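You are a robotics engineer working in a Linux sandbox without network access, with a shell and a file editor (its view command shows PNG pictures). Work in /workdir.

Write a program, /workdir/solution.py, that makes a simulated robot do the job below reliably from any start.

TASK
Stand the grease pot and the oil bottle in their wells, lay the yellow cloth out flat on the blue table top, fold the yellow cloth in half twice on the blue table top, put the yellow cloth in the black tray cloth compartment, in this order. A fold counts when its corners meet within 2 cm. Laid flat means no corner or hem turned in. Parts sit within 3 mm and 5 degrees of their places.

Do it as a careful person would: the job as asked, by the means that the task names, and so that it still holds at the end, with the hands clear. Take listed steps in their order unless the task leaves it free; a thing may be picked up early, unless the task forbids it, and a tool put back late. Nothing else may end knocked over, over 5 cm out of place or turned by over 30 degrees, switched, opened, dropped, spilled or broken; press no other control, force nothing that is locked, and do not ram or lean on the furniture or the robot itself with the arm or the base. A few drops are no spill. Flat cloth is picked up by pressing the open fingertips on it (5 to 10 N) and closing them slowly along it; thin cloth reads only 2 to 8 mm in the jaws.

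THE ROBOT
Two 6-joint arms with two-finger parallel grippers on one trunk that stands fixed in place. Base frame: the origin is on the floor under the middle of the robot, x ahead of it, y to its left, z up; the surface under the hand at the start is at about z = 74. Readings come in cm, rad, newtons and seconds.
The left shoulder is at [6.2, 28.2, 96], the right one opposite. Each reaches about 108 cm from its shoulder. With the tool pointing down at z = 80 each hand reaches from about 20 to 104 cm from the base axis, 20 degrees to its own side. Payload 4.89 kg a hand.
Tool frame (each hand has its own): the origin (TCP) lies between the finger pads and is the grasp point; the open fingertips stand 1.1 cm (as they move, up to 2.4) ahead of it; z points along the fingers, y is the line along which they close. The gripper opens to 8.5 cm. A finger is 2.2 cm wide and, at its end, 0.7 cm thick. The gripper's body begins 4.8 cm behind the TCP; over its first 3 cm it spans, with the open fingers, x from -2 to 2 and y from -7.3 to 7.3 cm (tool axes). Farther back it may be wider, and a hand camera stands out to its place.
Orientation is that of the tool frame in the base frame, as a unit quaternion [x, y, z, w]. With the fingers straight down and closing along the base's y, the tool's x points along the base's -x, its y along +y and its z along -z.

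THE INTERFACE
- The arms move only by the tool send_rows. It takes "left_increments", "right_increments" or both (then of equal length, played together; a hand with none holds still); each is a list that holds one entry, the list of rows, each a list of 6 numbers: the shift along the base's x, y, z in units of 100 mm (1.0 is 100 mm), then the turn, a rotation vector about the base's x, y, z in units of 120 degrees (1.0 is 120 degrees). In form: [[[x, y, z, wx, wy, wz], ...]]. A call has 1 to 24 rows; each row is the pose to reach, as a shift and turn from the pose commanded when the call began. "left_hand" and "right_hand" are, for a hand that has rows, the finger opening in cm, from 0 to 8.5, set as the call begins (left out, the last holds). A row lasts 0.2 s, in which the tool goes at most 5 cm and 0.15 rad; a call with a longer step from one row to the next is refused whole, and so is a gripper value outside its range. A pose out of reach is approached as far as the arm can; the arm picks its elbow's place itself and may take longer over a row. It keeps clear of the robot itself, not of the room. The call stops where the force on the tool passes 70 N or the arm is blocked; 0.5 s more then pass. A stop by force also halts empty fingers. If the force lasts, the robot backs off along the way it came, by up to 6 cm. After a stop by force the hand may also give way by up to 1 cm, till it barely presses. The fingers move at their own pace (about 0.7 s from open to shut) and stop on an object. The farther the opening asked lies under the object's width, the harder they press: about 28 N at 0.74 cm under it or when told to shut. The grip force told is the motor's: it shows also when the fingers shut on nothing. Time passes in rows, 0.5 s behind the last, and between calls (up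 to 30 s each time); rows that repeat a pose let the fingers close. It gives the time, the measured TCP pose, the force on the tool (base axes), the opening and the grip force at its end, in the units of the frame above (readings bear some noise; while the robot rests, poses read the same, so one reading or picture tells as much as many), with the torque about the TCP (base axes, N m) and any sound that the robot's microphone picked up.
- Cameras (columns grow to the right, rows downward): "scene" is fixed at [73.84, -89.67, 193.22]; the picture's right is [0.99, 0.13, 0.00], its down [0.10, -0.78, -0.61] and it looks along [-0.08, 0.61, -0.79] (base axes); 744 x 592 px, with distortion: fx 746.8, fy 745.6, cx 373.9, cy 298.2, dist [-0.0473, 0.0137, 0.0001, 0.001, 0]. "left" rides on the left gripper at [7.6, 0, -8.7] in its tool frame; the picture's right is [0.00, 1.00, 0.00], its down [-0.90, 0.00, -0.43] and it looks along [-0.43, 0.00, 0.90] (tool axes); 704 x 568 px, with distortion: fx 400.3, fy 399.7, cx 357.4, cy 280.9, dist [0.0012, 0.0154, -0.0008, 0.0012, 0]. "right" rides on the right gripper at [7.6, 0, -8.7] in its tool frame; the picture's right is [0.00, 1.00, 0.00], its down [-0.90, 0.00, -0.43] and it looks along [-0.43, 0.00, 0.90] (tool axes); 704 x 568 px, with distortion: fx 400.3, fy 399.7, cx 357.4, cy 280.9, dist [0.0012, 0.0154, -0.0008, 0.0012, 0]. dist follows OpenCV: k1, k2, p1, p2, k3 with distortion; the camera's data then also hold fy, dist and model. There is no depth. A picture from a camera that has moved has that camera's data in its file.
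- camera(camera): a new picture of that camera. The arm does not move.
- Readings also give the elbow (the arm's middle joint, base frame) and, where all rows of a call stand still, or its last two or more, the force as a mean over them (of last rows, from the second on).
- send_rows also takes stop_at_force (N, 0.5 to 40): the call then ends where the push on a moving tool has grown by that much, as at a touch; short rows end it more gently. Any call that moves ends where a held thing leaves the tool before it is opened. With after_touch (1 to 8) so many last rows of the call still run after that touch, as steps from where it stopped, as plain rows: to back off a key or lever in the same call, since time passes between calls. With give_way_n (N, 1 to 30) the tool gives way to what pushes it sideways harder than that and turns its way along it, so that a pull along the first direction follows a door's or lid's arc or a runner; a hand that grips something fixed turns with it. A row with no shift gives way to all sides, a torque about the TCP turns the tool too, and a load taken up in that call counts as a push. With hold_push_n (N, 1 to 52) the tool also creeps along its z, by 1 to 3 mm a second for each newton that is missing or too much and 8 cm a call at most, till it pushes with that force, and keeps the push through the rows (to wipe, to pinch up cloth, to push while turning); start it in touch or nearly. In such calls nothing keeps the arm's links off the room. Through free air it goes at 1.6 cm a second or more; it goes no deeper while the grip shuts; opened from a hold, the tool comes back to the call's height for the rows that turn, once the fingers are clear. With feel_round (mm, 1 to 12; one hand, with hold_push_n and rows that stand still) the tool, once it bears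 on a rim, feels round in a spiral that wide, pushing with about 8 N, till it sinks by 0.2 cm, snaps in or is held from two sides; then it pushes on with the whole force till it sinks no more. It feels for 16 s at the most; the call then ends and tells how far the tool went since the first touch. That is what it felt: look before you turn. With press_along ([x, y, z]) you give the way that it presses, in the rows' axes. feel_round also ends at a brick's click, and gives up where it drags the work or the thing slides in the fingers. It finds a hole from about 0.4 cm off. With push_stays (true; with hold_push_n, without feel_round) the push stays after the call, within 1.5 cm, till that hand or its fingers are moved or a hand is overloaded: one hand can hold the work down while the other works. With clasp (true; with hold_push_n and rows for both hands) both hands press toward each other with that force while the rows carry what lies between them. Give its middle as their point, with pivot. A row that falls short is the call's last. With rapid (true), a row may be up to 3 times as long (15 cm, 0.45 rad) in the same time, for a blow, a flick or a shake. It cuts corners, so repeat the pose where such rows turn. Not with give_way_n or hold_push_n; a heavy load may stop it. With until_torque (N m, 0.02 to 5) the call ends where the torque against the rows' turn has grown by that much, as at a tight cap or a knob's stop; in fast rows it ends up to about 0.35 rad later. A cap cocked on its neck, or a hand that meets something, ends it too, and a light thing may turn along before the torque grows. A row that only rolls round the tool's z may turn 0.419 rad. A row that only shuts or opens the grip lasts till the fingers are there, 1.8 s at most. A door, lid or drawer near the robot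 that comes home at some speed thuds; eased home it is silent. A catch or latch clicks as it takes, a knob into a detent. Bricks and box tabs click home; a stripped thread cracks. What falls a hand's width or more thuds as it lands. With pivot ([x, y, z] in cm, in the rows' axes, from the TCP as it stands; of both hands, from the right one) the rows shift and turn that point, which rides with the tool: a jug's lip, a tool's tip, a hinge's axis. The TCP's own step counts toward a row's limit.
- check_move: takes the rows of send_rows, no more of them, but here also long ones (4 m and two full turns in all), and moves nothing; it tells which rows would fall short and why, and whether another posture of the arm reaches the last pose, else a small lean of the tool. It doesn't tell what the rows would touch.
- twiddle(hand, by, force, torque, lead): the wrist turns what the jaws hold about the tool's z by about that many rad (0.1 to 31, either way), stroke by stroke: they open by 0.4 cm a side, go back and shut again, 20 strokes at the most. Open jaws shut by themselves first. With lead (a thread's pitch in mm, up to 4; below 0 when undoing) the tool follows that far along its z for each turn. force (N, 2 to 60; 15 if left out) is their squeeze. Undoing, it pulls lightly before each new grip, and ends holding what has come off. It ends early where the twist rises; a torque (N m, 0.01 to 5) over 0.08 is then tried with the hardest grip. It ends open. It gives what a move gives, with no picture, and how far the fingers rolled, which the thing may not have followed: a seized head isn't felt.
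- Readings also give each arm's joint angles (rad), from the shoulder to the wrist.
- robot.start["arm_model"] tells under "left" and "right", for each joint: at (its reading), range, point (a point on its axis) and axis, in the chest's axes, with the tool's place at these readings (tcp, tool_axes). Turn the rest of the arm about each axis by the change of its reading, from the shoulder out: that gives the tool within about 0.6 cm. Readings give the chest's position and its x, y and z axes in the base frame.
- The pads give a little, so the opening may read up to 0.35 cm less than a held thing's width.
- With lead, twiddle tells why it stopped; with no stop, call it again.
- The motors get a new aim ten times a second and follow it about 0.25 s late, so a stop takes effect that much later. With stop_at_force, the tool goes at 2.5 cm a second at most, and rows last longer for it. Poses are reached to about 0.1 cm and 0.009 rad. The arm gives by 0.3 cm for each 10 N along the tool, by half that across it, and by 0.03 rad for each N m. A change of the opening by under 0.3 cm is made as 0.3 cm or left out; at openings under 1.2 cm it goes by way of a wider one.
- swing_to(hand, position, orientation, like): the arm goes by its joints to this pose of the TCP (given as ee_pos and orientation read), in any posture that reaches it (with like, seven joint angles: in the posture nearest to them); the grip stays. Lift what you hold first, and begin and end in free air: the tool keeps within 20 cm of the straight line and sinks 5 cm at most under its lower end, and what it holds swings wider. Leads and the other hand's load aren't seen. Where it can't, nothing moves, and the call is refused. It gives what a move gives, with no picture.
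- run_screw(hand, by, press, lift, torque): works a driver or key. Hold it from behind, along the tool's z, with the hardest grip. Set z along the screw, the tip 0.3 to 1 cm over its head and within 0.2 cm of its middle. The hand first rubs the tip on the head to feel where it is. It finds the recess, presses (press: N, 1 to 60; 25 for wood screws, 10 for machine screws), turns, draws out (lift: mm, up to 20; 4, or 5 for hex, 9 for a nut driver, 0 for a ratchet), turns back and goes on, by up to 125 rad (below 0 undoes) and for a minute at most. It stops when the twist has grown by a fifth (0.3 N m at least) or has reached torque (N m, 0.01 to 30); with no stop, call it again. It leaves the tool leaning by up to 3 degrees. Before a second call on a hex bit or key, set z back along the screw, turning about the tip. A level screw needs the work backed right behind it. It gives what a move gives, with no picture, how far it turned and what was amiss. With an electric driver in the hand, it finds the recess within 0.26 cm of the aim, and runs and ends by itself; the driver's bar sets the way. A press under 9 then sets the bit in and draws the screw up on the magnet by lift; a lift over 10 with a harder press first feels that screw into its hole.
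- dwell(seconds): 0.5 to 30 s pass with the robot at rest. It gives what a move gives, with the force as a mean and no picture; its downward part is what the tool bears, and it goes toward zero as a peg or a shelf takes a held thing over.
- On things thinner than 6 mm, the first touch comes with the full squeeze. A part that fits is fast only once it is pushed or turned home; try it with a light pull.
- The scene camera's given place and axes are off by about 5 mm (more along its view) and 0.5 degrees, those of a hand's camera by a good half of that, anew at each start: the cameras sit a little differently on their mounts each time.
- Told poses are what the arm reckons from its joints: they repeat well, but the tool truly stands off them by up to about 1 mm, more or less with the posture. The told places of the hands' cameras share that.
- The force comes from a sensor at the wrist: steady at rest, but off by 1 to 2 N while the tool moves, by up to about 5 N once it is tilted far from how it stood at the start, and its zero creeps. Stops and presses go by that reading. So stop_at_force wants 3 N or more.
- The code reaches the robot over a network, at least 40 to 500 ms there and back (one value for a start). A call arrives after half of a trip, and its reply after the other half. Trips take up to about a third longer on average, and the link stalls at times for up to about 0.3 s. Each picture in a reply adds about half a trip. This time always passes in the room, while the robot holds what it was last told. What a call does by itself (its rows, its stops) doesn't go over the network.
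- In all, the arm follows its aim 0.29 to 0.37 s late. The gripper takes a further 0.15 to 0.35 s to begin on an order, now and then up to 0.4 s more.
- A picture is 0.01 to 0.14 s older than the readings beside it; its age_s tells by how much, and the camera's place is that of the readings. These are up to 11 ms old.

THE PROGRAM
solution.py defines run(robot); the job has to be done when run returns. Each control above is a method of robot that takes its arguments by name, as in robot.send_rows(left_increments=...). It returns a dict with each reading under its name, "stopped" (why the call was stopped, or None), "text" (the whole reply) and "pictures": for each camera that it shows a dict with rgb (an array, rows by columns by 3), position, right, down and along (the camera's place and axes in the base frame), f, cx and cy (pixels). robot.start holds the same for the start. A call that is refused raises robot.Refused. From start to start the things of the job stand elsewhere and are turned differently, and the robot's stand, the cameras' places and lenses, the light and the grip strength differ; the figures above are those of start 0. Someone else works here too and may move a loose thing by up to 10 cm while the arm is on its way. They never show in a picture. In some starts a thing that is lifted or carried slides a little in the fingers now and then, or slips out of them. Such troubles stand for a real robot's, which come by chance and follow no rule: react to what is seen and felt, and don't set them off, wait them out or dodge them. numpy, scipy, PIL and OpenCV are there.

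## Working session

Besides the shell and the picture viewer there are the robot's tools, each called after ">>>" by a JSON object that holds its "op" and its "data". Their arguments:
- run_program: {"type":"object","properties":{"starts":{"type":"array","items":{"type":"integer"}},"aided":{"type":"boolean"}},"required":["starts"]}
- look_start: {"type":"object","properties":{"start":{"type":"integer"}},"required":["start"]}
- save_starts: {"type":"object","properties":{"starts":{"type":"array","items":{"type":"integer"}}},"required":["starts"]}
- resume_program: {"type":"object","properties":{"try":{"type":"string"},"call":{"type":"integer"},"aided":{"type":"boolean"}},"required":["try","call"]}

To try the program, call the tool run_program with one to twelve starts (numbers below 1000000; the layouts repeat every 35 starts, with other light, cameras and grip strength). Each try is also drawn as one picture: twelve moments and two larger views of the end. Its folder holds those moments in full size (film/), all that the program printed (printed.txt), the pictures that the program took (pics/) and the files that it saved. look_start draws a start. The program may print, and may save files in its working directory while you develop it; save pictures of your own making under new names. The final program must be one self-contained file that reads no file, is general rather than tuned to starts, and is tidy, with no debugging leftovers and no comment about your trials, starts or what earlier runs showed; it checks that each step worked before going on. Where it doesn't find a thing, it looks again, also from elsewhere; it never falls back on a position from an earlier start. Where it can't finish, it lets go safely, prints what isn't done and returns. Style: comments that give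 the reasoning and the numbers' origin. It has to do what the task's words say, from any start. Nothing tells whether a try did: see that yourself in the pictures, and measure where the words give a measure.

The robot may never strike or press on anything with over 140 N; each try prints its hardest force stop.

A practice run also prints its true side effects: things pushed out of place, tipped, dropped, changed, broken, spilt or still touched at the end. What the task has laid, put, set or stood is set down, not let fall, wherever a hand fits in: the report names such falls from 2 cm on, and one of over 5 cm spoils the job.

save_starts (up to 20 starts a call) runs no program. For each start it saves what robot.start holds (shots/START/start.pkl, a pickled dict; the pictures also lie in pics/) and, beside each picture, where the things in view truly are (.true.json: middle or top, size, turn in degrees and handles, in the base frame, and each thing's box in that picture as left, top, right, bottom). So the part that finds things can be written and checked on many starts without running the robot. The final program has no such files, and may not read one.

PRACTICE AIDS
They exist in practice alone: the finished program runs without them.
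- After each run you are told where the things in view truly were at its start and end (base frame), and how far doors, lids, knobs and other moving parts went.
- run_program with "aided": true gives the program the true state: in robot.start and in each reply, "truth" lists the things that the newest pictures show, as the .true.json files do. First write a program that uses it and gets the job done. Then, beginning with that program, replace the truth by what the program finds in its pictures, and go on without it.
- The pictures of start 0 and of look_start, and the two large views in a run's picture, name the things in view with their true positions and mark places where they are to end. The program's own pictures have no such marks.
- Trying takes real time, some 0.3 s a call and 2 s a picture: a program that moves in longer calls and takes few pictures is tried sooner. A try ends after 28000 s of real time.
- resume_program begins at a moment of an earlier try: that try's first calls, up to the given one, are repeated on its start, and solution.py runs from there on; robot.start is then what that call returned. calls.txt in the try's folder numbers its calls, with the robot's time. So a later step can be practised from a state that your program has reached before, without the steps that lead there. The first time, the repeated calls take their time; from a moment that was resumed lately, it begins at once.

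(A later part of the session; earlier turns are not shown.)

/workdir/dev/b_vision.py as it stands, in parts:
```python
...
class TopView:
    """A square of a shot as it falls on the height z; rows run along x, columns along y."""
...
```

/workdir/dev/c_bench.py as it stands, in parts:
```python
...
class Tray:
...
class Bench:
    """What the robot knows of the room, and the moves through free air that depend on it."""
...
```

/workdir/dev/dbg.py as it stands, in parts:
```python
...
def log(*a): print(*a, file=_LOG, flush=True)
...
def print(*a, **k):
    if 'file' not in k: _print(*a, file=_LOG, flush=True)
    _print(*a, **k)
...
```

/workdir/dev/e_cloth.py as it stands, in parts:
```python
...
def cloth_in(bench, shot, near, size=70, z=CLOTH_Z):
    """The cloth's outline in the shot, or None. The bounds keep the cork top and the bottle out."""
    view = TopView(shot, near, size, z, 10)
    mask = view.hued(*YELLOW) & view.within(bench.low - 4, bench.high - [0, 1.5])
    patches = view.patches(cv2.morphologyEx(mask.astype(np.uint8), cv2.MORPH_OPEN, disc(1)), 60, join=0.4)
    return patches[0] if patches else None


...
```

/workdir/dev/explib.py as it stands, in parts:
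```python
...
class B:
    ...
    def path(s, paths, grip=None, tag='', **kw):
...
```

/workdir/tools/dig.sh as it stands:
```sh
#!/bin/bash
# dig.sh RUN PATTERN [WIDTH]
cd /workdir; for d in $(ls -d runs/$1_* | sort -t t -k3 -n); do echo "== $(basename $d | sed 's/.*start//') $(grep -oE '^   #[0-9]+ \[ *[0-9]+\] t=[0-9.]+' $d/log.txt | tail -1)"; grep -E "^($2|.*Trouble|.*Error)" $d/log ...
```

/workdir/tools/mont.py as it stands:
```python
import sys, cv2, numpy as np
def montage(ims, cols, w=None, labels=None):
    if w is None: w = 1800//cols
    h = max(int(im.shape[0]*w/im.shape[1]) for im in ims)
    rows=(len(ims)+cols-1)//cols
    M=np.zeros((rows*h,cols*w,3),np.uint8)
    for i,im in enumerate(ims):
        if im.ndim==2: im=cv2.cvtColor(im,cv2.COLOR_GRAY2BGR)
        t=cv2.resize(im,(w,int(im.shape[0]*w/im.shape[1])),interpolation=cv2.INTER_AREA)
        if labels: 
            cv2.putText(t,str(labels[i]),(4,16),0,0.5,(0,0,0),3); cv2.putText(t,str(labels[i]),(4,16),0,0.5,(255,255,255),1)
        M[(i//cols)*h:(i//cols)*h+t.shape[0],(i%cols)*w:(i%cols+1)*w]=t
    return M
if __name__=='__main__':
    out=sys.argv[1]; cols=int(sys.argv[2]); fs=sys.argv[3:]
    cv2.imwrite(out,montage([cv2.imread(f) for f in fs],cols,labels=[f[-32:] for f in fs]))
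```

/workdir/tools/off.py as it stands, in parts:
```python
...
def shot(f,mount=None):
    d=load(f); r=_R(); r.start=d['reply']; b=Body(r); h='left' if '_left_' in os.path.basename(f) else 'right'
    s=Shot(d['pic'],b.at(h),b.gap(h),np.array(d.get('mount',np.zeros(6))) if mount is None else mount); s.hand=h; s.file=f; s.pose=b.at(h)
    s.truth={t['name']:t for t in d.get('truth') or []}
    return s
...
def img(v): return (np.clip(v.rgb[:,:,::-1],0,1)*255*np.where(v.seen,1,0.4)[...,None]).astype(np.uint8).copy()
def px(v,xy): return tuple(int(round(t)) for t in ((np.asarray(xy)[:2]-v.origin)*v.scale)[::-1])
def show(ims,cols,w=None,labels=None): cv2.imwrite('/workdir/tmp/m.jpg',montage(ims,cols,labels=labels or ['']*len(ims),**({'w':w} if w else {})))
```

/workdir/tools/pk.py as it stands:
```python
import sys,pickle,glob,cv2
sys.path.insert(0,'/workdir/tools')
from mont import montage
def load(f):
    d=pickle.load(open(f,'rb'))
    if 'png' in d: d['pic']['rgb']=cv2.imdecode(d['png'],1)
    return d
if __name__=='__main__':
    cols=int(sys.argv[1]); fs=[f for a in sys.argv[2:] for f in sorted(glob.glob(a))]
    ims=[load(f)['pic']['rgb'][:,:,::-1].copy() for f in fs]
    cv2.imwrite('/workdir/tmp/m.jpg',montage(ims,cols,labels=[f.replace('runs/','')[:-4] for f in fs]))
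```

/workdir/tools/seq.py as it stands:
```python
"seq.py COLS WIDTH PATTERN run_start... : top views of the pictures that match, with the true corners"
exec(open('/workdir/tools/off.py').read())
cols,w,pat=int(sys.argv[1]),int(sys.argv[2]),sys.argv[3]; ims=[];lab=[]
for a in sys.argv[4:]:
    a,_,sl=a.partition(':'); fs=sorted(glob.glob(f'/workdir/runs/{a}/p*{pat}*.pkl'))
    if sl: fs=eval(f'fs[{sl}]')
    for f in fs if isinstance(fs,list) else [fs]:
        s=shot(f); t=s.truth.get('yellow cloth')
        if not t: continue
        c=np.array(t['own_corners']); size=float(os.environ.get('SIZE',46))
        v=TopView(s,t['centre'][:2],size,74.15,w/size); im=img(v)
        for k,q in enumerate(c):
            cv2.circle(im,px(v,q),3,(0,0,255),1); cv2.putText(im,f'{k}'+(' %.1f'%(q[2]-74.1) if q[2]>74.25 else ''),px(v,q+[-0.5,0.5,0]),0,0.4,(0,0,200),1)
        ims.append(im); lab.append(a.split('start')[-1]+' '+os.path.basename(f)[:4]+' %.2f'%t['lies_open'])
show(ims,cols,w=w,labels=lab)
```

View /workdir/tmp/m.jpg

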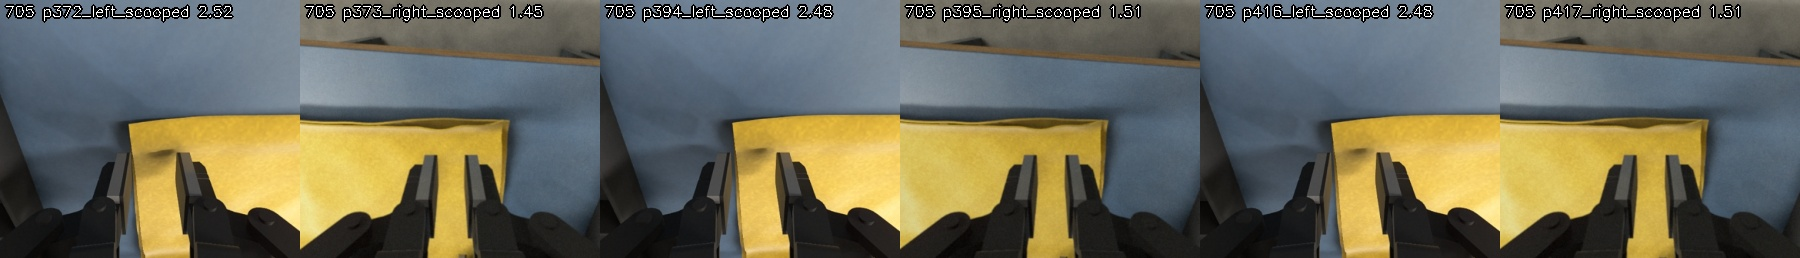

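```bash
cd /workdir; f() { sed -E 's/\[ *[0-9]+\] t=[0-9.]+ //; s/stopped in row.*/STOP/' | cut -c1-230; }; for s in 705 710 716 700; do echo == $s; grep -B7 -A4 -m1 'PIC left scooped' runs/052_start$s/log.txt | grep -v PIC | f; done; grep -B6 '^PINCH' runs/026_start*/log.txt | grep -v PIC | head -14 | cut -d- -f2- | f; ls runs | grep ^026
```

```text
== 705
      TEXT: right hand out of reach, approached as far as the arm can: row 2 (row 2: the arm would meet the other arm; short by 1.3 cm and 0.035 rad)
   #367 n=14  {'stop_at_force': 4} r [45.21, -7.4, 79.79, 0.06, 0.0, -0.1] F[0.5, -0.2, -0.4] g3.57/0.1 | l [56.75, -6.16, 78.3, -3.09, -0.2, -0.01] F[-0.2, 0.5, 0.9] g2.52/0.1 
      TEXT: right hand out of reach, approached as far as the arm can: row 1 (row 1: the arm would meet the other arm; short by 0.5 cm and 0.0 rad)
   #368 n=2  {'hold_push_n': 6} r [45.3, -7.43, 79.37, 0.06, 0.0, -0.1] F[0.8, -0.6, 0.2] g3.57/0.2 | l [56.75, -6.15, 78.12, -3.09, -0.2, -0.01] F[-0.3, 0.8, 0.4] g2.52/0.1 
   #369 n=4  {'hold_push_n': 5} r [45.35, -9.0, 78.64, 0.06, 0.0, -0.1] F[0.4, 0.4, 0.4] g3.57/0.1 | l [56.51, -6.14, 77.3, -3.09, -0.2, -0.01] F[-0.7, 0.7, 0.5] g2.52/0.0 
   #370 n=2 {'right': 2.5} {'hold_push_n': 7} l [56.32, -6.15, 76.26, -3.09, -0.2, -0.01] F[-0.9, -0.1, 0.2] g2.52/0.1 | r [45.3, -9.06, 78.25, 0.06, 0.0, -0.1] F[0.3, 0.3, 0.4] g2.44/0.0 
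   #371 n=2 {'right': 1.5} {'hold_push_n': 7} l [56.11, -6.29, 75.1, -3.09, -0.2, -0.01] F[-0.8, 0.3, 0.5] g2.52/0.1 | r [45.36, -9.11, 77.74, 0.06, 0.0, -0.1] F[0.5, -0.2, 0.4] g1.45/0.0 
   #374 n=1 {'left': 0, 'right': 0}  l [56.0, -6.21, 75.11, -3.09, -0.2, -0.01] F[-0.9, 0.4, 0.3] g0.0/21.7 | r [45.37, -9.11, 77.76, 0.06, 0.0, -0.1] F[0.5, -0.3, 0.3] g0.0/22.3 
PINCH [(0.0, 21.7), (0.0, 22.3)]
   #375 n=1 {'left': 2.5, 'right': 2.5}  l [56.0, -6.21, 75.1, -3.09, -0.2, -0.01] F[-0.8, 0.4, 0.2] g2.48/0.1 | r [45.37, -9.11, 77.76, 0.06, 0.0, -0.1] F[0.8, -0.3, 0.2] g2.48/0.2 
== 710
   #339 n=1 {'right': 3.5}  r [46.47, -2.07, 83.98, 0.01, 0.0, 0.0] F[-0.2, 0.2, 0.0] g3.47/0.1 
   #340 n=3   r [46.42, -0.51, 75.85, 0.01, 0.0, -0.2] F[0.2, -0.2, 0.0] g3.47/0.1 | l [57.93, -0.61, 75.69, -3.14, -0.3, 0.0] F[0.6, 0.1, 0.0] g2.53/0.1 
   #341 n=6  {'stop_at_force': 4} r [46.39, -0.54, 74.33, 0.01, 0.0, -0.2] F[0.3, 0.0, -0.1] g3.47/0.1 | l [57.96, -0.62, 74.43, -3.14, -0.3, 0.0] F[0.6, -0.3, 1.5] g2.53/0.3 STOP
   #342 n=2  {'hold_push_n': 6} r [46.44, -0.43, 74.25, 0.01, 0.0, -0.19] F[-3.9, 1.8, 8.3] g3.52/0.6 | l [57.93, -0.61, 74.41, -3.14, -0.3, -0.0] F[1.6, -0.6, 3.7] g2.53/0.4 
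   #343 n=4  {'hold_push_n': 5} r [46.51, -1.91, 74.31, 0.01, 0.0, -0.19] F[-0.2, 2.2, 3.0] g3.52/1.4 | l [57.94, -0.62, 74.41, -3.14, -0.3, -0.0] F[1.8, -0.6, 4.1] g2.53/0.0 
   #344 n=2 {'right': 2.5} {'hold_push_n': 7} l [57.95, -0.62, 74.4, -3.14, -0.3, -0.0] F[1.1, -0.4, 6.8] g2.53/0.2 | r [46.5, -1.97, 74.3, 0.01, 0.0, -0.2] F[-0.1, 2.7, 5.1] g2.55/1.6 
   #345 n=2 {'right': 1.5} {'hold_push_n': 7} l [57.94, -0.62, 74.39, -3.14, -0.3, -0.0] F[0.9, -0.4, 6.8] g2.53/0.4 | r [46.51, -2.08, 74.24, 0.01, 0.01, -0.2] F[-1.3, -0.2, 8.1] g1.31/2.4 
   #348 n=1 {'left': 0, 'right': 0}  l [57.97, -0.64, 74.47, -3.13, -0.3, -0.0] F[1.3, -0.3, 8.2] g0.16/42.3 | r [46.57, -2.19, 74.21, 0.01, 0.01, -0.2] F[1.3, -1.2, 8.3] g0.37/11.2 
   #349 n=1   l [57.96, -0.64, 74.48, -3.13, -0.3, -0.0] F[1.0, -0.4, 5.1] g0.16/41.9 | r [46.57, -2.21, 74.25, 0.01, 0.01, -0.2] F[1.5, -0.3, 4.4] g0.37/10.9 
   #350 n=4   l [57.96, -0.64, 74.48, -3.13, -0.3, -0.0] F[1.1, -0.1, 4.9] g0.16/42.0 | r [46.57, -2.21, 74.25, 0.01, 0.01, -0.2] F[1.7, -0.5, 4.1] g0.37/10.6 
== 716
   #276 n=1 {'right': 3.5}  r [53.16, -1.93, 84.0, 0.0, 0.0, 0.0] F[0.6, 0.3, 0.6] g3.51/0.0 
   #277 n=3   r [53.23, -0.47, 75.79, 0.01, -0.0, -0.2] F[0.8, 0.2, 0.4] g3.51/0.1 | l [64.71, -0.22, 75.8, -3.14, -0.3, -0.01] F[-0.9, -1.1, 1.0] g2.54/0.0 
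   #278 n=6  {'stop_at_force': 4} r [53.19, -0.47, 74.43, 0.01, -0.0, -0.2] F[1.0, -0.2, 0.2] g3.51/0.0 | l [64.75, -0.19, 74.55, -3.14, -0.3, -0.0] F[-0.2, -0.2, 2.5] g2.54/0.0 STOP
   #279 n=2  {'hold_push_n': 6} r [53.2, -0.48, 74.25, 0.01, -0.0, -0.19] F[-1.4, 1.5, 5.9] g3.55/1.2 | l [64.69, -0.27, 74.52, -3.14, -0.3, -0.0] F[0.8, 0.8, 4.5] g2.54/0.0 
   #280 n=4  {'hold_push_n': 5} r [53.23, -1.99, 74.28, 0.01, 0.0, -0.2] F[0.4, 2.2, 2.8] g3.55/0.6 | l [64.69, -0.25, 74.51, -3.14, -0.29, -0.0] F[0.6, 0.5, 4.6] g2.54/0.1 
   #281 n=2 {'right': 2.5} {'hold_push_n': 7} l [64.69, -0.32, 74.48, -3.14, -0.29, -0.0] F[0.6, -0.2, 7.8] g2.57/0.5 | r [53.2, -2.01, 74.25, 0.01, 0.0, -0.2] F[0.7, 2.7, 6.8] g2.3/0.9 
   #282 n=2 {'right': 1.5} {'hold_push_n': 7} l [64.7, -0.3, 74.49, -3.14, -0.29, -0.0] F[0.2, -0.2, 6.7] g2.54/0.6 | r [53.17, -2.0, 74.17, 0.01, -0.0, -0.19] F[0.6, 3.2, 5.7] g1.36/1.3 
   #285 n=1 {'left': 0, 'right': 0}  l [64.64, -0.33, 74.52, -3.14, -0.3, -0.0] F[-1.3, -0.9, 7.7] g0.16/39.9 | r [53.26, -2.06, 74.09, 0.01, -0.0, -0.2] F[0.4, 1.5, 4.0] g0.51/8.1 
   #286 n=1   l [64.59, -0.33, 74.53, -3.14, -0.3, -0.0] F[-0.2, -0.7, 5.1] g0.16/39.7 | r [53.26, -2.06, 74.11, 0.01, -0.0, -0.2] F[1.1, 1.0, 1.3] g0.51/7.2 
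   #287 n=4   l [64.59, -0.33, 74.53, -3.14, -0.3, -0.0] F[0.0, -0.8, 5.2] g0.16/39.8 | r [53.26, -2.04, 74.12, 0.01, -0.0, -0.2] F[1.2, 0.9, 1.0] g0.51/7.8 
== 700
   #576 n=1 {'right': 3.5}  r [44.14, 4.71, 84.09, 0.13, 0.0, 0.01] F[0.3, -0.4, -0.2] g3.46/0.1 
   #577 n=3   r [43.82, 6.24, 75.72, 0.12, 0.03, -0.2] F[0.7, -1.6, 0.2] g3.46/0.1 | l [55.34, 7.75, 75.85, -3.02, -0.3, -0.04] F[-0.5, 0.9, 0.9] g2.62/0.0 
   #578 n=6  {'stop_at_force': 4} r [43.92, 6.2, 74.39, 0.12, 0.03, -0.2] F[0.3, -0.3, 0.2] g3.46/0.0 | l [55.37, 7.76, 74.4, -3.02, -0.3, -0.03] F[-0.8, 1.1, 2.2] g2.62/0.0 STOP
   #579 n=2  {'hold_push_n': 6} r [43.91, 6.2, 74.3, 0.13, 0.03, -0.2] F[-0.4, -0.2, 5.6] g3.46/0.6 | l [55.36, 7.74, 74.37, -3.02, -0.3, -0.04] F[0.3, 1.4, 5.6] g2.62/0.2 
   #580 n=4  {'hold_push_n': 5} r [44.09, 4.72, 74.28, 0.12, 0.03, -0.2] F[0.3, 1.1, 2.5] g3.46/0.9 | l [55.38, 7.73, 74.37, -3.02, -0.3, -0.04] F[-1.3, 1.4, 5.9] g2.62/0.5 
   #581 n=2 {'right': 2.5} {'hold_push_n': 7} l [55.38, 7.7, 74.36, -3.02, -0.3, -0.04] F[-1.5, 0.8, 6.1] g2.62/0.0 | r [44.07, 4.73, 74.26, 0.12, 0.03, -0.2] F[-0.1, 1.8, 5.4] g2.52/0.8 
   #582 n=2 {'right': 1.5} {'hold_push_n': 7} l [55.36, 7.68, 74.35, -3.02, -0.29, -0.04] F[0.2, 0.7, 7.5] g2.69/0.4 | r [44.08, 4.68, 74.21, 0.12, 0.02, -0.2] F[-0.6, -1.0, 8.5] g1.5/0.0 
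   #585 n=1 {'left': 0, 'right': 0}  l [55.39, 7.61, 74.46, -3.02, -0.3, -0.04] F[-0.8, 0.2, 9.4] g0.21/36.7 | r [44.3, 4.54, 74.42, 0.12, 0.03, -0.2] F[5.3, -3.8, 12.4] g0.35/36.6 
PINCH [(0.21, 36.7), (0.35, 36.6)]
   #586 n=6   r [44.56, -0.22, 78.51, 0.12, 0.0, 0.0] F[3.5, 0.4, -0.1] g0.28/36.6 | l [55.89, 2.34, 79.13, -3.02, -0.31, -0.03] F[-4.7, 0.5, -0.5] g0.21/37.4 
   #79 n=3   l [68.54, -0.79, 75.46, -1.42, 0.0, 0.0] F[0.2, 0.7, 0.0] g3.0/0.1 | r [58.89, -10.69, 75.45, 0.79, 0.0, 0.0] F[-0.2, 0.6, 0.3] g3.04/0.0 
   #80 n=6  {'stop_at_force': 4} l [68.51, -0.78, 74.47, -1.41, -0.0, -0.0] F[0.2, -0.3, 2.3] g3.0/0.4 | r [58.98, -10.66, 74.36, 0.79, 0.0, 0.0] F[-0.4, 1.2, -0.3] g3.04/0.0 STOP
   #81 n=2  {'hold_push_n': 6} l [68.51, -0.77, 74.42, -1.41, -0.0, -0.0] F[0.2, -0.7, 4.5] g3.0/0.4 | r [58.99, -10.65, 74.03, 0.79, 0.0, 0.0] F[-0.9, 0.2, 5.2] g3.04/0.1 
   #82 n=1 {'left': 0, 'right': 0}  l [68.49, -0.8, 74.31, -1.41, -0.0, -0.0] F[-0.8, 0.1, 3.1] g0.0/15.4 | r [58.97, -10.62, 74.07, 0.79, 0.0, 0.0] F[-0.6, 2.2, 5.2] g0.2/19.4 
runs/026_start70/log.txt:PINCH [0.0, 0.2]
-
   #89 n=3   l [51.3, 7.45, 75.48, 0.99, 0.0, -0.0] F[-0.3, 0.9, 0.5] g3.0/0.0 | r [67.64, -5.54, 75.43, 0.28, 0.0, 0.0] F[-0.9, 1.3, 0.6] g3.0/0.1 
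   #90 n=6  {'stop_at_force': 4} l [51.27, 7.44, 74.19, 0.99, 0.0, -0.0] F[-0.2, 0.5, -0.7] g3.0/0.1 | r [67.61, -5.57, 74.37, 0.27, 0.0, 0.0] F[-1.0, 0.2, 1.6] g3.0/0.1 STOP
   #91 n=2  {'hold_push_n': 6} l [51.31, 7.39, 73.99, 0.99, 0.0, -0.0] F[-1.0, 1.3, 6.2] g3.0/0.8 | r [67.63, -5.57, 74.32, 0.27, 0.0, 0.0] F[-1.5, -0.2, 4.0] g3.0/0.1 
   #92 n=1 {'left': 0, 'right': 0}  l [51.36, 7.37, 74.04, 0.99, 0.0, -0.0] F[-0.7, 0.6, 6.3] g0.44/2.3 | r [67.65, -5.52, 74.51, 0.27, 0.0, -0.0] F[-0.8, 1.6, 7.9] g0.32/19.5 
runs/026_start70/log.txt:PINCH [0.44, 0.32]
-
   #111 n=3   l [41.94, 6.24, 75.44, 1.09, 0.0, 0.0] F[0.6, 0.3, 0.5] g3.0/0.1 | r [61.7, -13.12, 75.37, 1.5, 0.0, 0.0] F[-0.6, 0.8, 0.3] g3.0/0.1 
   #112 n=6  {'stop_at_force': 4} l [41.87, 6.18, 74.09, 1.09, 0.0, 0.0] F[-0.4, 0.8, 2.6] g3.0/0.1 | r [61.71, -13.16, 74.07, 1.5, 0.0, 0.0] F[-1.3, 1.1, 1.6] g3.04/0.0 STOP
026_start103
026_start70
026_start71
026_start74
026_start75
026_start76
026_start77
026_start82
026_start83
026_start94
026_start95
026_start99
```

```bash
cd /workdir; cat > tmp/pst.py <<'E'
import re,glob,collections,ast
import numpy as np
rows=[]
for r in ('029','030','052'):
  for f in sorted(glob.glob(f'runs/{r}_*/log.txt')):
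    L=open(f).read().split('\n'); pair=None
    for i,l in enumerate(L):
        if l.startswith('CLOTH'): area=int(l.split()[1])
        if l.startswith('FLAT DONE'): break
        if l.startswith('PAIR'): pair=ast.literal_eval(l[l.index('['):l.rindex(']')+1])
        if l.startswith('PINCH') and pair:
            res=ast.literal_eval(l[6:].replace('np.float64',''))
            pre=[x for x in L[i-5:i] if 'hold_push_n' in x][-1]
            ps=[ast.literal_eval(m) for m in re.findall(r'[lr] (\[[^\]]+\])',pre)]
            taut=None
            for x in L[i+1:i+14]:
                if x.startswith('TAUT'): taut=ast.literal_eval(x[x.index('['):x.index(']')+1]); w=float(x.split()[1]); break
                if x.startswith('CLOTH'): break
            for h in (0,1):
                rows.append(dict(run=r,s=f.split('start')[1].split('/')[0],area=area,doubt=pair[h][1],own=pair[h][2],gap=res[h][0],sq=res[h][1],z=ps[h][2],lean=np.hypot(*ps[h][4:]),taut=None if taut is None else taut[h]))
            pair=None
def st(name,rs):
    n=len(rs); e=sum(r['gap']<=0.085 for r in rs); t=[r for r in rs if r['taut'] is not None]; lo=sum(r['taut']<=0.085 for r in t)
    print(f'{name:40s} n={n:3d} empty={e:3d} lifted={len(t):3d} lost={lo}')
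for run in ('029','030','052'):
    R=[r for r in rows if r['run']==run]
    st(run+' doubt<=2',[r for r in R if r['doubt']<=2]); st(run+' 2<doubt<=4',[r for r in R if 2<r['doubt']<=4]); st(run+' doubt>4',[r for r in R if r['doubt']>4])
for lo,hi in ((0,74.1),(74.1,74.2),(74.2,74.3),(74.3,74.5),(74.5,80)): st(f'z {lo}-{hi} level',[r for r in rows if lo<r['z']<=hi and r['lean']<0.1])
st('leaning',[r for r in rows if r['lean']>=0.1])
st('open cloth',[r for r in rows if r['area']>880])
for lo,hi in ((0.085,0.14),(0.14,0.2),(0.2,0.35),(0.35,3)):
  for a,b in ((0,12),(12,99)): st(f'gap {lo}-{hi} squeeze {a}-{b}',[r for r in rows if lo<r['gap']<=hi and a<=r['sq']<b])
E
python3 tmp/pst.py; grep -l check_move dev/*.py; tools/dig.sh 029 'FLAT' 60 | paste - - | head -20
```

```text
029 doubt<=2                             n=100 empty=  3 lifted= 92 lost=1
029 2<doubt<=4                           n= 32 empty=  5 lifted= 25 lost=0
029 doubt>4                              n= 32 empty=  8 lifted= 19 lost=0
030 doubt<=2                             n= 80 empty= 10 lifted= 61 lost=2
030 2<doubt<=4                           n= 29 empty=  3 lifted= 21 lost=0
030 doubt>4                              n= 25 empty=  2 lifted= 22 lost=1
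052 doubt<=2                             n= 49 empty=  3 lifted= 41 lost=3
052 2<doubt<=4                           n= 18 empty=  4 lifted= 10 lost=2
052 doubt>4                              n= 29 empty= 11 lifted= 11 lost=0
z 0-74.1 level                           n=225 empty= 23 lifted=183 lost=4
z 74.1-74.2 level                        n= 88 empty= 14 lifted= 62 lost=4
z 74.2-74.3 level                        n= 30 empty=  6 lifted= 19 lost=0
z 74.3-74.5 level                        n= 25 empty=  5 lifted= 16 lost=1
z 74.5-80 level                          n=  7 empty=  1 lifted=  5 lost=0
leaning                                  n= 19 empty=  0 lifted= 17 lost=0
open cloth                               n=104 empty=  6 lifted= 92 lost=1
gap 0.085-0.14 squeeze 0-12              n=  1 empty=  0 lifted=  1 lost=0
gap 0.085-0.14 squeeze 12-99             n=  3 empty=  0 lifted=  2 lost=1
gap 0.14-0.2 squeeze 0-12                n=  7 empty=  0 lifted=  6 lost=1
gap 0.14-0.2 squeeze 12-99               n= 87 empty=  0 lifted= 82 lost=1
gap 0.2-0.35 squeeze 0-12                n= 77 empty=  0 lifted= 70 lost=2
gap 0.2-0.35 squeeze 12-99               n=115 empty=  0 lifted= 95 lost=0
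gap 0.35-3 squeeze 0-12                  n= 26 empty=  0 lifted= 23 lost=4
gap 0.35-3 squeeze 12-99                 n= 29 empty=  0 lifted= 23 lost=0
== 140    #246 [ 1017] t=513.0	FLAT DONE
== 141    #320 [  965] t=573.7	FLAT DONE
== 144    #210 [  942] t=444.0	FLAT DONE
== 145    #178 [  670] t=338.1	FLAT DONE
== 146    #190 [  747] t=405.8	FLAT DONE
== 147    #304 [ 1124] t=629.2	<run_path>.Trouble: the cloth does not come to lie flat
<run_path>.Trouble: the cloth does not come to lie flat	== 152    #274 [ 1220] t=665.4
<run_path>.Trouble: the cloth does not come to lie flat	<run_path>.Trouble: the cloth does not come to lie flat
== 153    #332 [ 1155] t=661.8	<run_path>.Trouble: the cloth does not come to lie flat
<run_path>.Trouble: the cloth does not come to lie flat	== 164    #288 [ 1290] t=679.8
FLAT DONE	== 165    #297 [ 1216] t=721.1
<run_path>.Trouble: the cloth does not come to lie flat	<run_path>.Trouble: the cloth does not come to lie flat
== 169    #188 [  802] t=368.6	FLAT DONE
== 173    #194 [  802] t=413.7	FLAT DONE
```

```bash
cd /workdir; f() { sed -E 's/\[ *[0-9]+\] t=[0-9.]+ //; s/stopped in row.*/STOP/' | cut -c1-210; }; grep -A16 'PINCH \[(0.49, 4.4)' runs/052_start712/log.txt | f; echo; grep -v '^   #' runs/052_start700/log.txt | grep -v -E '^(PART |LOWER|INWELL|PLAN|  )' | sed -E 's/\(\[\[[-0-9., ]+\], \[[-0-9., ]+\], \[[-0-9., ]+\], \[[-0-9., ]+\]\], /(/' | cut -c1-150
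```

```text
PINCH [(0.49, 4.4), (0.1, 35.3)]
   #175 n=16   l [75.03, -4.5, 109.86, -1.57, 0.09, -0.07] F[-0.7, 0.1, -0.1] g0.24/35.5 | r [75.04, -26.31, 109.87, 1.58, -0.01, -0.0] F[0.2, 0.2, -0.7] g0.07/35.8 
TAUT 21.8 [0.24, 0.07] 0.2
   #176 n=15   r [48.19, -43.51, 111.27, 0.32, 0.0, 0.0] F[0.3, 0.4, -0.6] g0.1/36.3 STOP
   #177 n=8   r [35.02, -51.96, 111.97, -0.3, -0.0, -0.0] F[0.8, -0.1, -0.8] g0.1/35.8 
   #178 n=8   l [82.97, -15.5, 107.0, -1.57, 0.42, -0.31] F[-0.9, 0.4, -0.7] g0.0/29.2 
   #179 n=20   l [46.04, -15.39, 76.75, -1.57, 0.0, -0.0] F[0.6, 0.3, 0.1] g0.0/29.2 
   #180 n=1 {'left': 2.5}  l [46.04, -15.4, 76.76, -1.57, 0.0, -0.0] F[0.7, 0.1, 0.3] g2.48/0.0 
   #181 n=7   l [42.52, -15.43, 82.78, -1.57, 0.0, -0.0] F[0.0, 0.5, -0.6] g2.48/0.0 
   #182 n=17 {'right': 8.5}  r [53.88, -15.47, 108.81, -0.0, -0.0, 0.0] F[-0.5, 0.1, -0.5] g8.5/0.0 | l [34.93, 51.92, 112.04, 0.3, 0.0, -0.01] F[0.1, 0.0, -0.1] g2.48/0.1 
   #183 PIC right find_cloth-lay_flat ([[34.5, -56.9, 0.1], [38.2, -45.0, 0.6], [44.6, -63.0, 0.6], [38.3, -77.5, 0.2]], 0.44, 4.5)
   #184 n=4 {'right': 8.5}  r [62.19, -16.24, 120.89, -0.0, -0.0, 0.0] F[-0.2, 0.3, -0.7] g8.5/0.0 | l [35.13, 52.12, 111.94, 0.3, -0.01, -0.0] F[0.4, 0.0, 0.4] g2.48/0.0 
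   #185 PIC right find_cloth-lay_flat ([[34.5, -56.9, 0.1], [38.2, -45.0, 0.6], [44.6, -63.0, 0.6], [38.3, -77.5, 0.2]], 0.44, 4.5)
   #186 n=11 {'left': 8.5}  l [50.09, 8.64, 120.87, 0.0, 0.01, 0.0] F[0.1, 0.5, -0.2] g8.5/0.1 | r [34.96, -51.94, 112.02, -0.29, 0.0, 0.0] F[-0.4, 0.0, -0.1] g8.5/0.1 
   #187 PIC left find_cloth-lay_flat ([[34.5, -56.9, 0.1], [38.2, -45.0, 0.6], [44.6, -63.0, 0.6], [38.3, -77.5, 0.2]], 0.44, 4.5)
   #188 n=5 {'left': 8.5}  l [70.08, 7.11, 122.0, 0.0, 0.13, -0.06] F[-0.3, 0.2, 0.1] g8.5/0.1 | r [35.05, -52.06, 112.03, -0.3, -0.0, -0.0] F[-0.4, 0.2, -0.3] g8.5/0.1 
   #189 PIC left find_cloth-lay_flat ([[34.5, -56.9, 0.1], [38.2, -45.0, 0.6], [44.6, -63.0, 0.6], [38.3, -77.5, 0.2]], 0.44, 4.5)

CALIB 10 [52.   22.16] 0.001 0.16 [ 30.  -38.5] [100.5  35. ]
PARTS DONE
CLOTH 283 (0.3, 80.8) [(1.3, '3:0.2'), (2.0, '2:0.4'), (2.4, '0:2.4'), (3.4, '0:3.7'), (3.5, '3:5.6'), (5.4, '3:8.8'), (11.5, '3:7.1')]
PAIR 1.8 [([69.4, -0.4], 2.4, '0:2.4'), ([51.1, -8.6], 5.4, '3:8.8')] 1.2 flip
PINCH [(0.63, 15.0), (0.28, 12.8)]
TAUT 23.8 [0.28, 0.28] 0.4
CLOTH 563 (0.58, 79.5) [(0.8, '2:0.4'), (1.1, '1:0.3'), (1.7, '3:8.1'), (4.0, '0:1.8'), (6.4, '0:1.8'), (6.8, '0:4.0')]
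PAIR -0.67 [([58.5, 5.5], 1.1, '1:0.3'), ([65.5, -24.2], 0.8, '2:0.4')] -0.2 flip
PINCH [(0.21, 36.7), (0.45, 36.1)]
TAUT 28.3 [0.21, 0.17] 0.4
CLOTH 962 (0.97, 76.0) [(0.9, '0:0.3'), (1.5, '3:0.4'), (1.8, '1:0.1'), (3.3, '2:0.6')]
TIP 0 0.24 0.11 3:0.3/0.0
TIP 1 0.03 0.23 0:0.2/0.2
TIP 2 0.74 1.04 1:0.5/1.2
TIP 3 1.09 1.34 2:1.0/1.6
TIP 2 0.27 0.46 1:0.8/0.4
TIP 3 0.36 0.97 2:0.1/0.9
TIP 3 0.58 0.33 2:0.4/0.4
QUAD 955 [30.9 30.9 30.6 31.3] [0.5 0.3 0.2 0.2] [0.2 0.1 0.3 1.6] shear 0.8 2:0.4/0.4 3:0.4/0.0 0:0.2/0.2 1:0.2/0.4
PAIR -0.72 [([73.5, 4.0], 0.5, '0:0.3'), ([71.4, -26.9], 1.4, '3:0.4')] 0.1 flip
PINCH [(0.21, 36.7), (0.0, 6.8)]
CLOTH 959 (0.97, 75.2) [(0.9, '3:0.4'), (1.1, '1:0.0'), (1.9, '0:0.3'), (4.1, '2:0.5')]
TIP 0 0.09 0.0 3:0.1/0.0
TIP 1 0.68 0.23 0:0.8/0.1
TIP 2 0.23 0.57 1:0.3/0.5
TIP 3 0.57 0.32 2:0.3/0.4
TIP 1 0.17 0.1 0:0.2/0.0
QUAD 953 [30.7 30.8 30.7 31.2] [1.7 0.1 0.6 0.2] [1.6 0.2 0.2 1.5] shear 0.6 2:0.5/0.4 3:0.5/0.0 0:0.2/0.0 1:0.2/0.5
PAIR -0.35 [([43.2, 5.0], 1.5, '1:0.1'), ([73.2, 3.9], 1.3, '0:0.5')] -1.5 flip
PINCH [(0.24, 36.9), (0.24, 12.0)]
TAUT 28.8 [0.24, 0.24] 0.4
CLOTH 946 (0.96, 75.4) [(0.9, '3:0.3'), (1.0, '1:0.4'), (1.6, '0:0.6'), (1.9, '2:0.2')]
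TIP 0 0.03 0.11 3:0.2/0.2
TIP 1 0.24 0.35 2:0.3/0.1
TIP 2 0.39 0.68 1:0.7/1.2
TIP 3 -0.25 0.57 0:0.5/1.1
QUAD 948 [31.  30.  31.6 30.6] [0.2 0.  0.1 0.4] [0.2 0.1 0.1 0.1] shear -0.3 1:0.6/1.2 0:0.5/1.1 3:0.1/0.2 2:0.3/0.1
PAIR -0.74 [([75.0, 4.9], 1.4, '2:0.3'), ([74.7, -26.1], 0.5, '3:0.3')] 0.0 flip
PINCH [(0.21, 36.5), (0.24, 33.8)]
TAUT 29.2 [0.24, 0.24] 0.4
CLOTH 946 (0.95, 75.5) [(1.0, '3:0.2'), (1.3, '2:0.2'), (1.5, '0:0.6'), (1.8, '1:0.6')]
TIP 0 -0.11 0.0 0:0.3/0.0
TIP 1 0.31 0.23 1:0.2/0.0
TIP 2 0.31 1.28 2:0.1/1.4
TIP 3 -0.11 0.23 3:0.4/1.3
TIP 2 0.1 1.17 2:0.3/1.1
TIP 2 0.45 1.16 2:0.3/1.1
TIP 2 0.3 0.58 2:0.4/0.5
QUAD 939 [31.5 29.6 31.5 30. ] [0.3 0.  0.3 0.4] [0.2 0.1 0.2 0.2] shear 1.0 2:0.4/0.5 3:0.1/1.3 0:0.2/0.0 1:0.2/0.0
PAIR -0.73 [([72.6, 5.8], 1.4, '1:0.6'), ([73.7, -25.7], 1.2, '0:0.6')] -0.0 flip
PINCH [(0.28, 8.2), (0.66, 14.1)]
TAUT 29.5 [0.24, 0.17] 0.4
CLOTH 949 (0.97, 76.2) [(0.9, '0:0.6'), (1.5, '3:0.5'), (1.7, '1:0.4'), (2.5, '2:0.5')]
TIP 0 -0.05 0.0 3:0.3/0.0
TIP 1 0.1 0.12 2:0.2/0.0
TIP 2 1.04 2.31 1:0.6/2.1
TIP 3 -0.07 -0.09 0:0.8/1.0
TIP 2 0.13 0.58 1:0.3/0.4
QUAD 946 [31.2 29.8 31.8 30.4] [0.1 0.  0.3 0.3] [0.3 0.1 0.2 0.2] shear 0.1 1:0.3/0.4 0:0.6/1.0 3:0.2/0.0 2:0.2/0.0
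PAIR -0.36 [([74.7, -23.8], 1.3, '3:0.5'), ([45.4, -26.3], 0.9, '0:0.5')] 1.5 flip
PINCH [(0.28, 4.7), (0.17, 36.9)]
TAUT 29.5 [0.28, 0.1] 0.4
CLOTH 973 (0.98, 75.8) [(1.0, '3:0.2'), (1.0, '0:0.2'), (1.0, '1:0.1'), (1.7, '2:0.2')]
TIP 0 0.26 0.46 1:0.5/0.5
TIP 1 0.44 1.15 2:0.2/1.0
TIP 2 0.91 0.92 3:2.2/1.7
TIP 3 0.73 0.35 0:0.4/0.3
TIP 1 0.17 0.82 2:0.0/0.7
TIP 2 0.26 0.92 3:0.2/0.8
TIP 3 0.4 0.35 0:1.1/0.3
TIP 1 0.3 0.79 2:0.2/0.6
TIP 2 0.6 0.8 3:0.9/0.8
TIP 1 0.3 0.78 2:0.3/0.8
TIP 2 0.3 0.36 3:0.1/0.4
TIP 1 0.22 0.55 2:0.2/0.5
QUAD 973 [31.4 31.5 30.7 31.3] [0.2 0.1 0.1 0.1] [0.2 0.1 0.4 0.1] shear -0.5 3:0.3/0.4 0:0.1/0.3 1:0.2/0.5 2:0.1/0.5
FLAT DONE
FOLD plan ('left', 'right') 0.4 [[-1.42, 0.0, 0.0], [1.72, 0.0, 0.0]] [[0.4, 0.06], [0.4, 0.06]]
PINCH [(0.21, 37.1), (0.17, 36.6)]
SHIFT left [-0.76  0.18] True
SHIFT right [-0.48  0.14] True
SHAPE carried1 490 [31.6 15.5 31.8 15.4] [0.1 0.1 0.  0.1] [0.2 0.2 0.1 0.1] [51.9 -7.5]
FOLD1 carried1 T-B [1.3 0.2 0.7] [0.7 0.6 0.4] z [0.8 0.3]
SHAPE smoothed1 488 [31.4 15.5 32.  15.3] [0.  0.  0.1 0.2] [0.1 0.2 0.2 0.1] [51.8 -7.5]
FOLD1 smoothed1 T-B [0.3 0.1 0.4] [0.8 0.6 0.4] z [0.6 0.2]
FOLD plan ('right', 'left') 0.6 [[0.12, 0.0, 0.0], [-3.02, -0.3, -0.04]] [[-0.07, 0.6], [-0.14, 0.29]]
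PINCH [(0.21, 36.7), (0.35, 36.6)]
SHIFT right [-0.92 -0.41] True
SHIFT left [-0.48  1.06] True
SHAPE carried2 230 [14.6 15.1 14.5 17. ] [0.3 0.5 0.9 1. ] [0.1 0.8 0.4 0.1] [ 53.8 -16.7]
STACK carried2 3d 7.1 xy 7.1 [(1, [0.5, -0.9, 0.2]), (2, [-0.4, -2.4, 1.0]), (3, [0.0, 4.7, 1.5]), (0, [-0.2, -1.4, 0.0])]
SHAPE smoothed2 237 [16.1 15.3 14.1 16.7] [0.3 0.5 1.1 0.6] [0.2 0.8 0.4 0.1] [ 53.8 -16.7]
STACK smoothed2 3d 6.1 xy 6.0 [(1, [0.6, -0.1, 0.3]), (2, [0.0, -2.6, 0.6]), (3, [-0.4, 3.4, 1.5]), (0, [-0.2, -0.6, 0.1])]
```

```bash
cd /workdir; SIZE=40 python3 tools/seq.py 4 450 find_cloth-lay_flat 052_start700:2:; ls runs/052_start700 | tail -22 | tr '\n' ' '
```

```text
p547_right_held.pkl p551_right_find_cloth-fold_in_half.pkl p553_left_sm0.pkl p561_right_sm0.pkl p569_right_find_cloth-fold_in_half.pkl p574_right_lies_as_seen-<genexpr>-hover.pkl p575_left_lies_as_seen-<genexpr>-hover.pkl p583_left_scooped.pkl p584_right_scooped.pkl p587_left_lifted.pkl p588_right_lifted.pkl p590_right_shift_of-carry_over-fold_in_half.pkl p591_left_shift_of-carry_over-fold_in_half.pkl p593_left_held.pkl p594_right_held.pkl p599_right_find_cloth-fold_in_half.pkl p601_right_sm0.pkl p609_right_sm0.pkl p617_right_find_cloth-fold_in_half.pkl pics printed.txt solution.py 
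```

View /workdir/tmp/m.jpg

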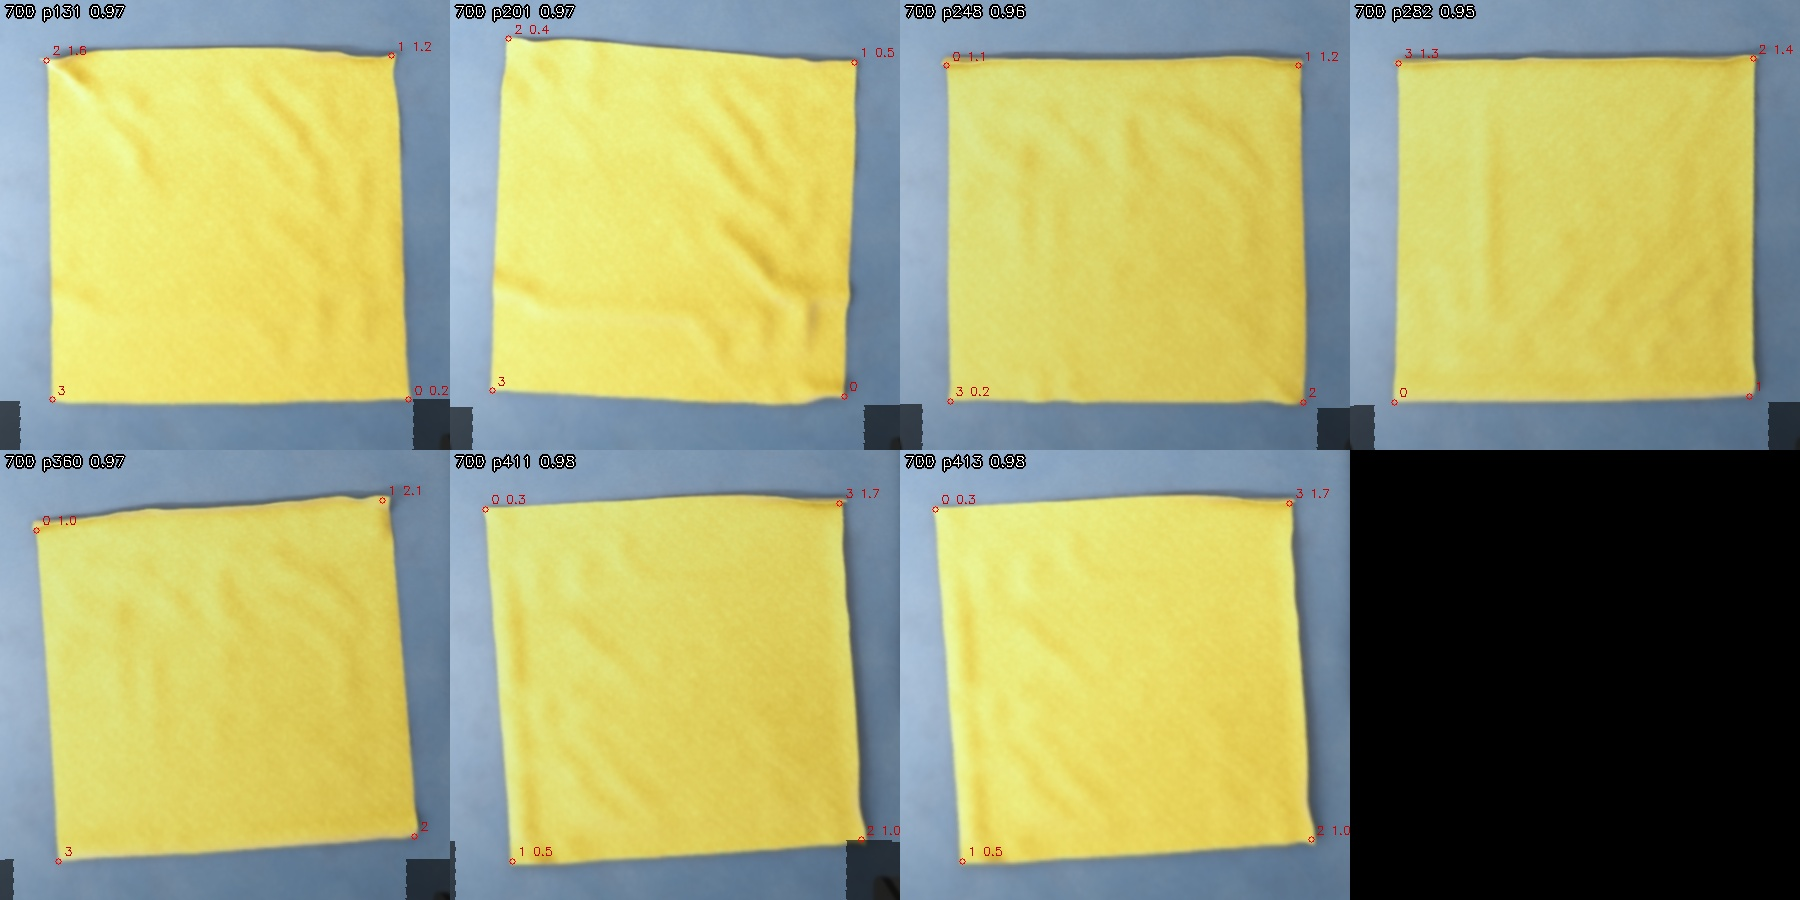

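```bash
cd /workdir; cat > tmp/v1.py <<'E'
exec(open('/workdir/tools/off.py').read())
def bench_of(f):
    d=load(f); b=Bench(None); b.low,b.high=d['bench']['low'],d['bench']['high']; b.tray=Tray(d['bench']['tray']['origin'],d['bench']['tray']['turn']); return b
ims=[];lab=[]
for f in sorted(glob.glob('runs/052_start700/p*find_cloth-settle*'))[:4]:
    s=shot(f); t=s.truth['yellow cloth']; b=bench_of(f); c=cloth_in(b,s,np.array(t['centre'][:2]))
    v=TopView(s,t['centre'][:2],40,74.15,450/40); im=img(v); cv2.polylines(im,[np.array([px(v,p) for p in c.outline])],True,(0,0,255),1); ims.append(im); lab.append(os.path.basename(f)[:4])
for f in sorted(glob.glob('runs/052_start700/p5[89]*'))[:10]+sorted(glob.glob('runs/052_start700/p61*')):
    if 'shift' in f: continue
    ims.append(np.asarray(load(f)['pic']['rgb'])[:,:,::-1].copy()); lab.append(os.path.basename(f)[:20])
show(ims,4,w=450,labels=lab)
E
python3 tmp/v1.py
```

```text
(no output)
```

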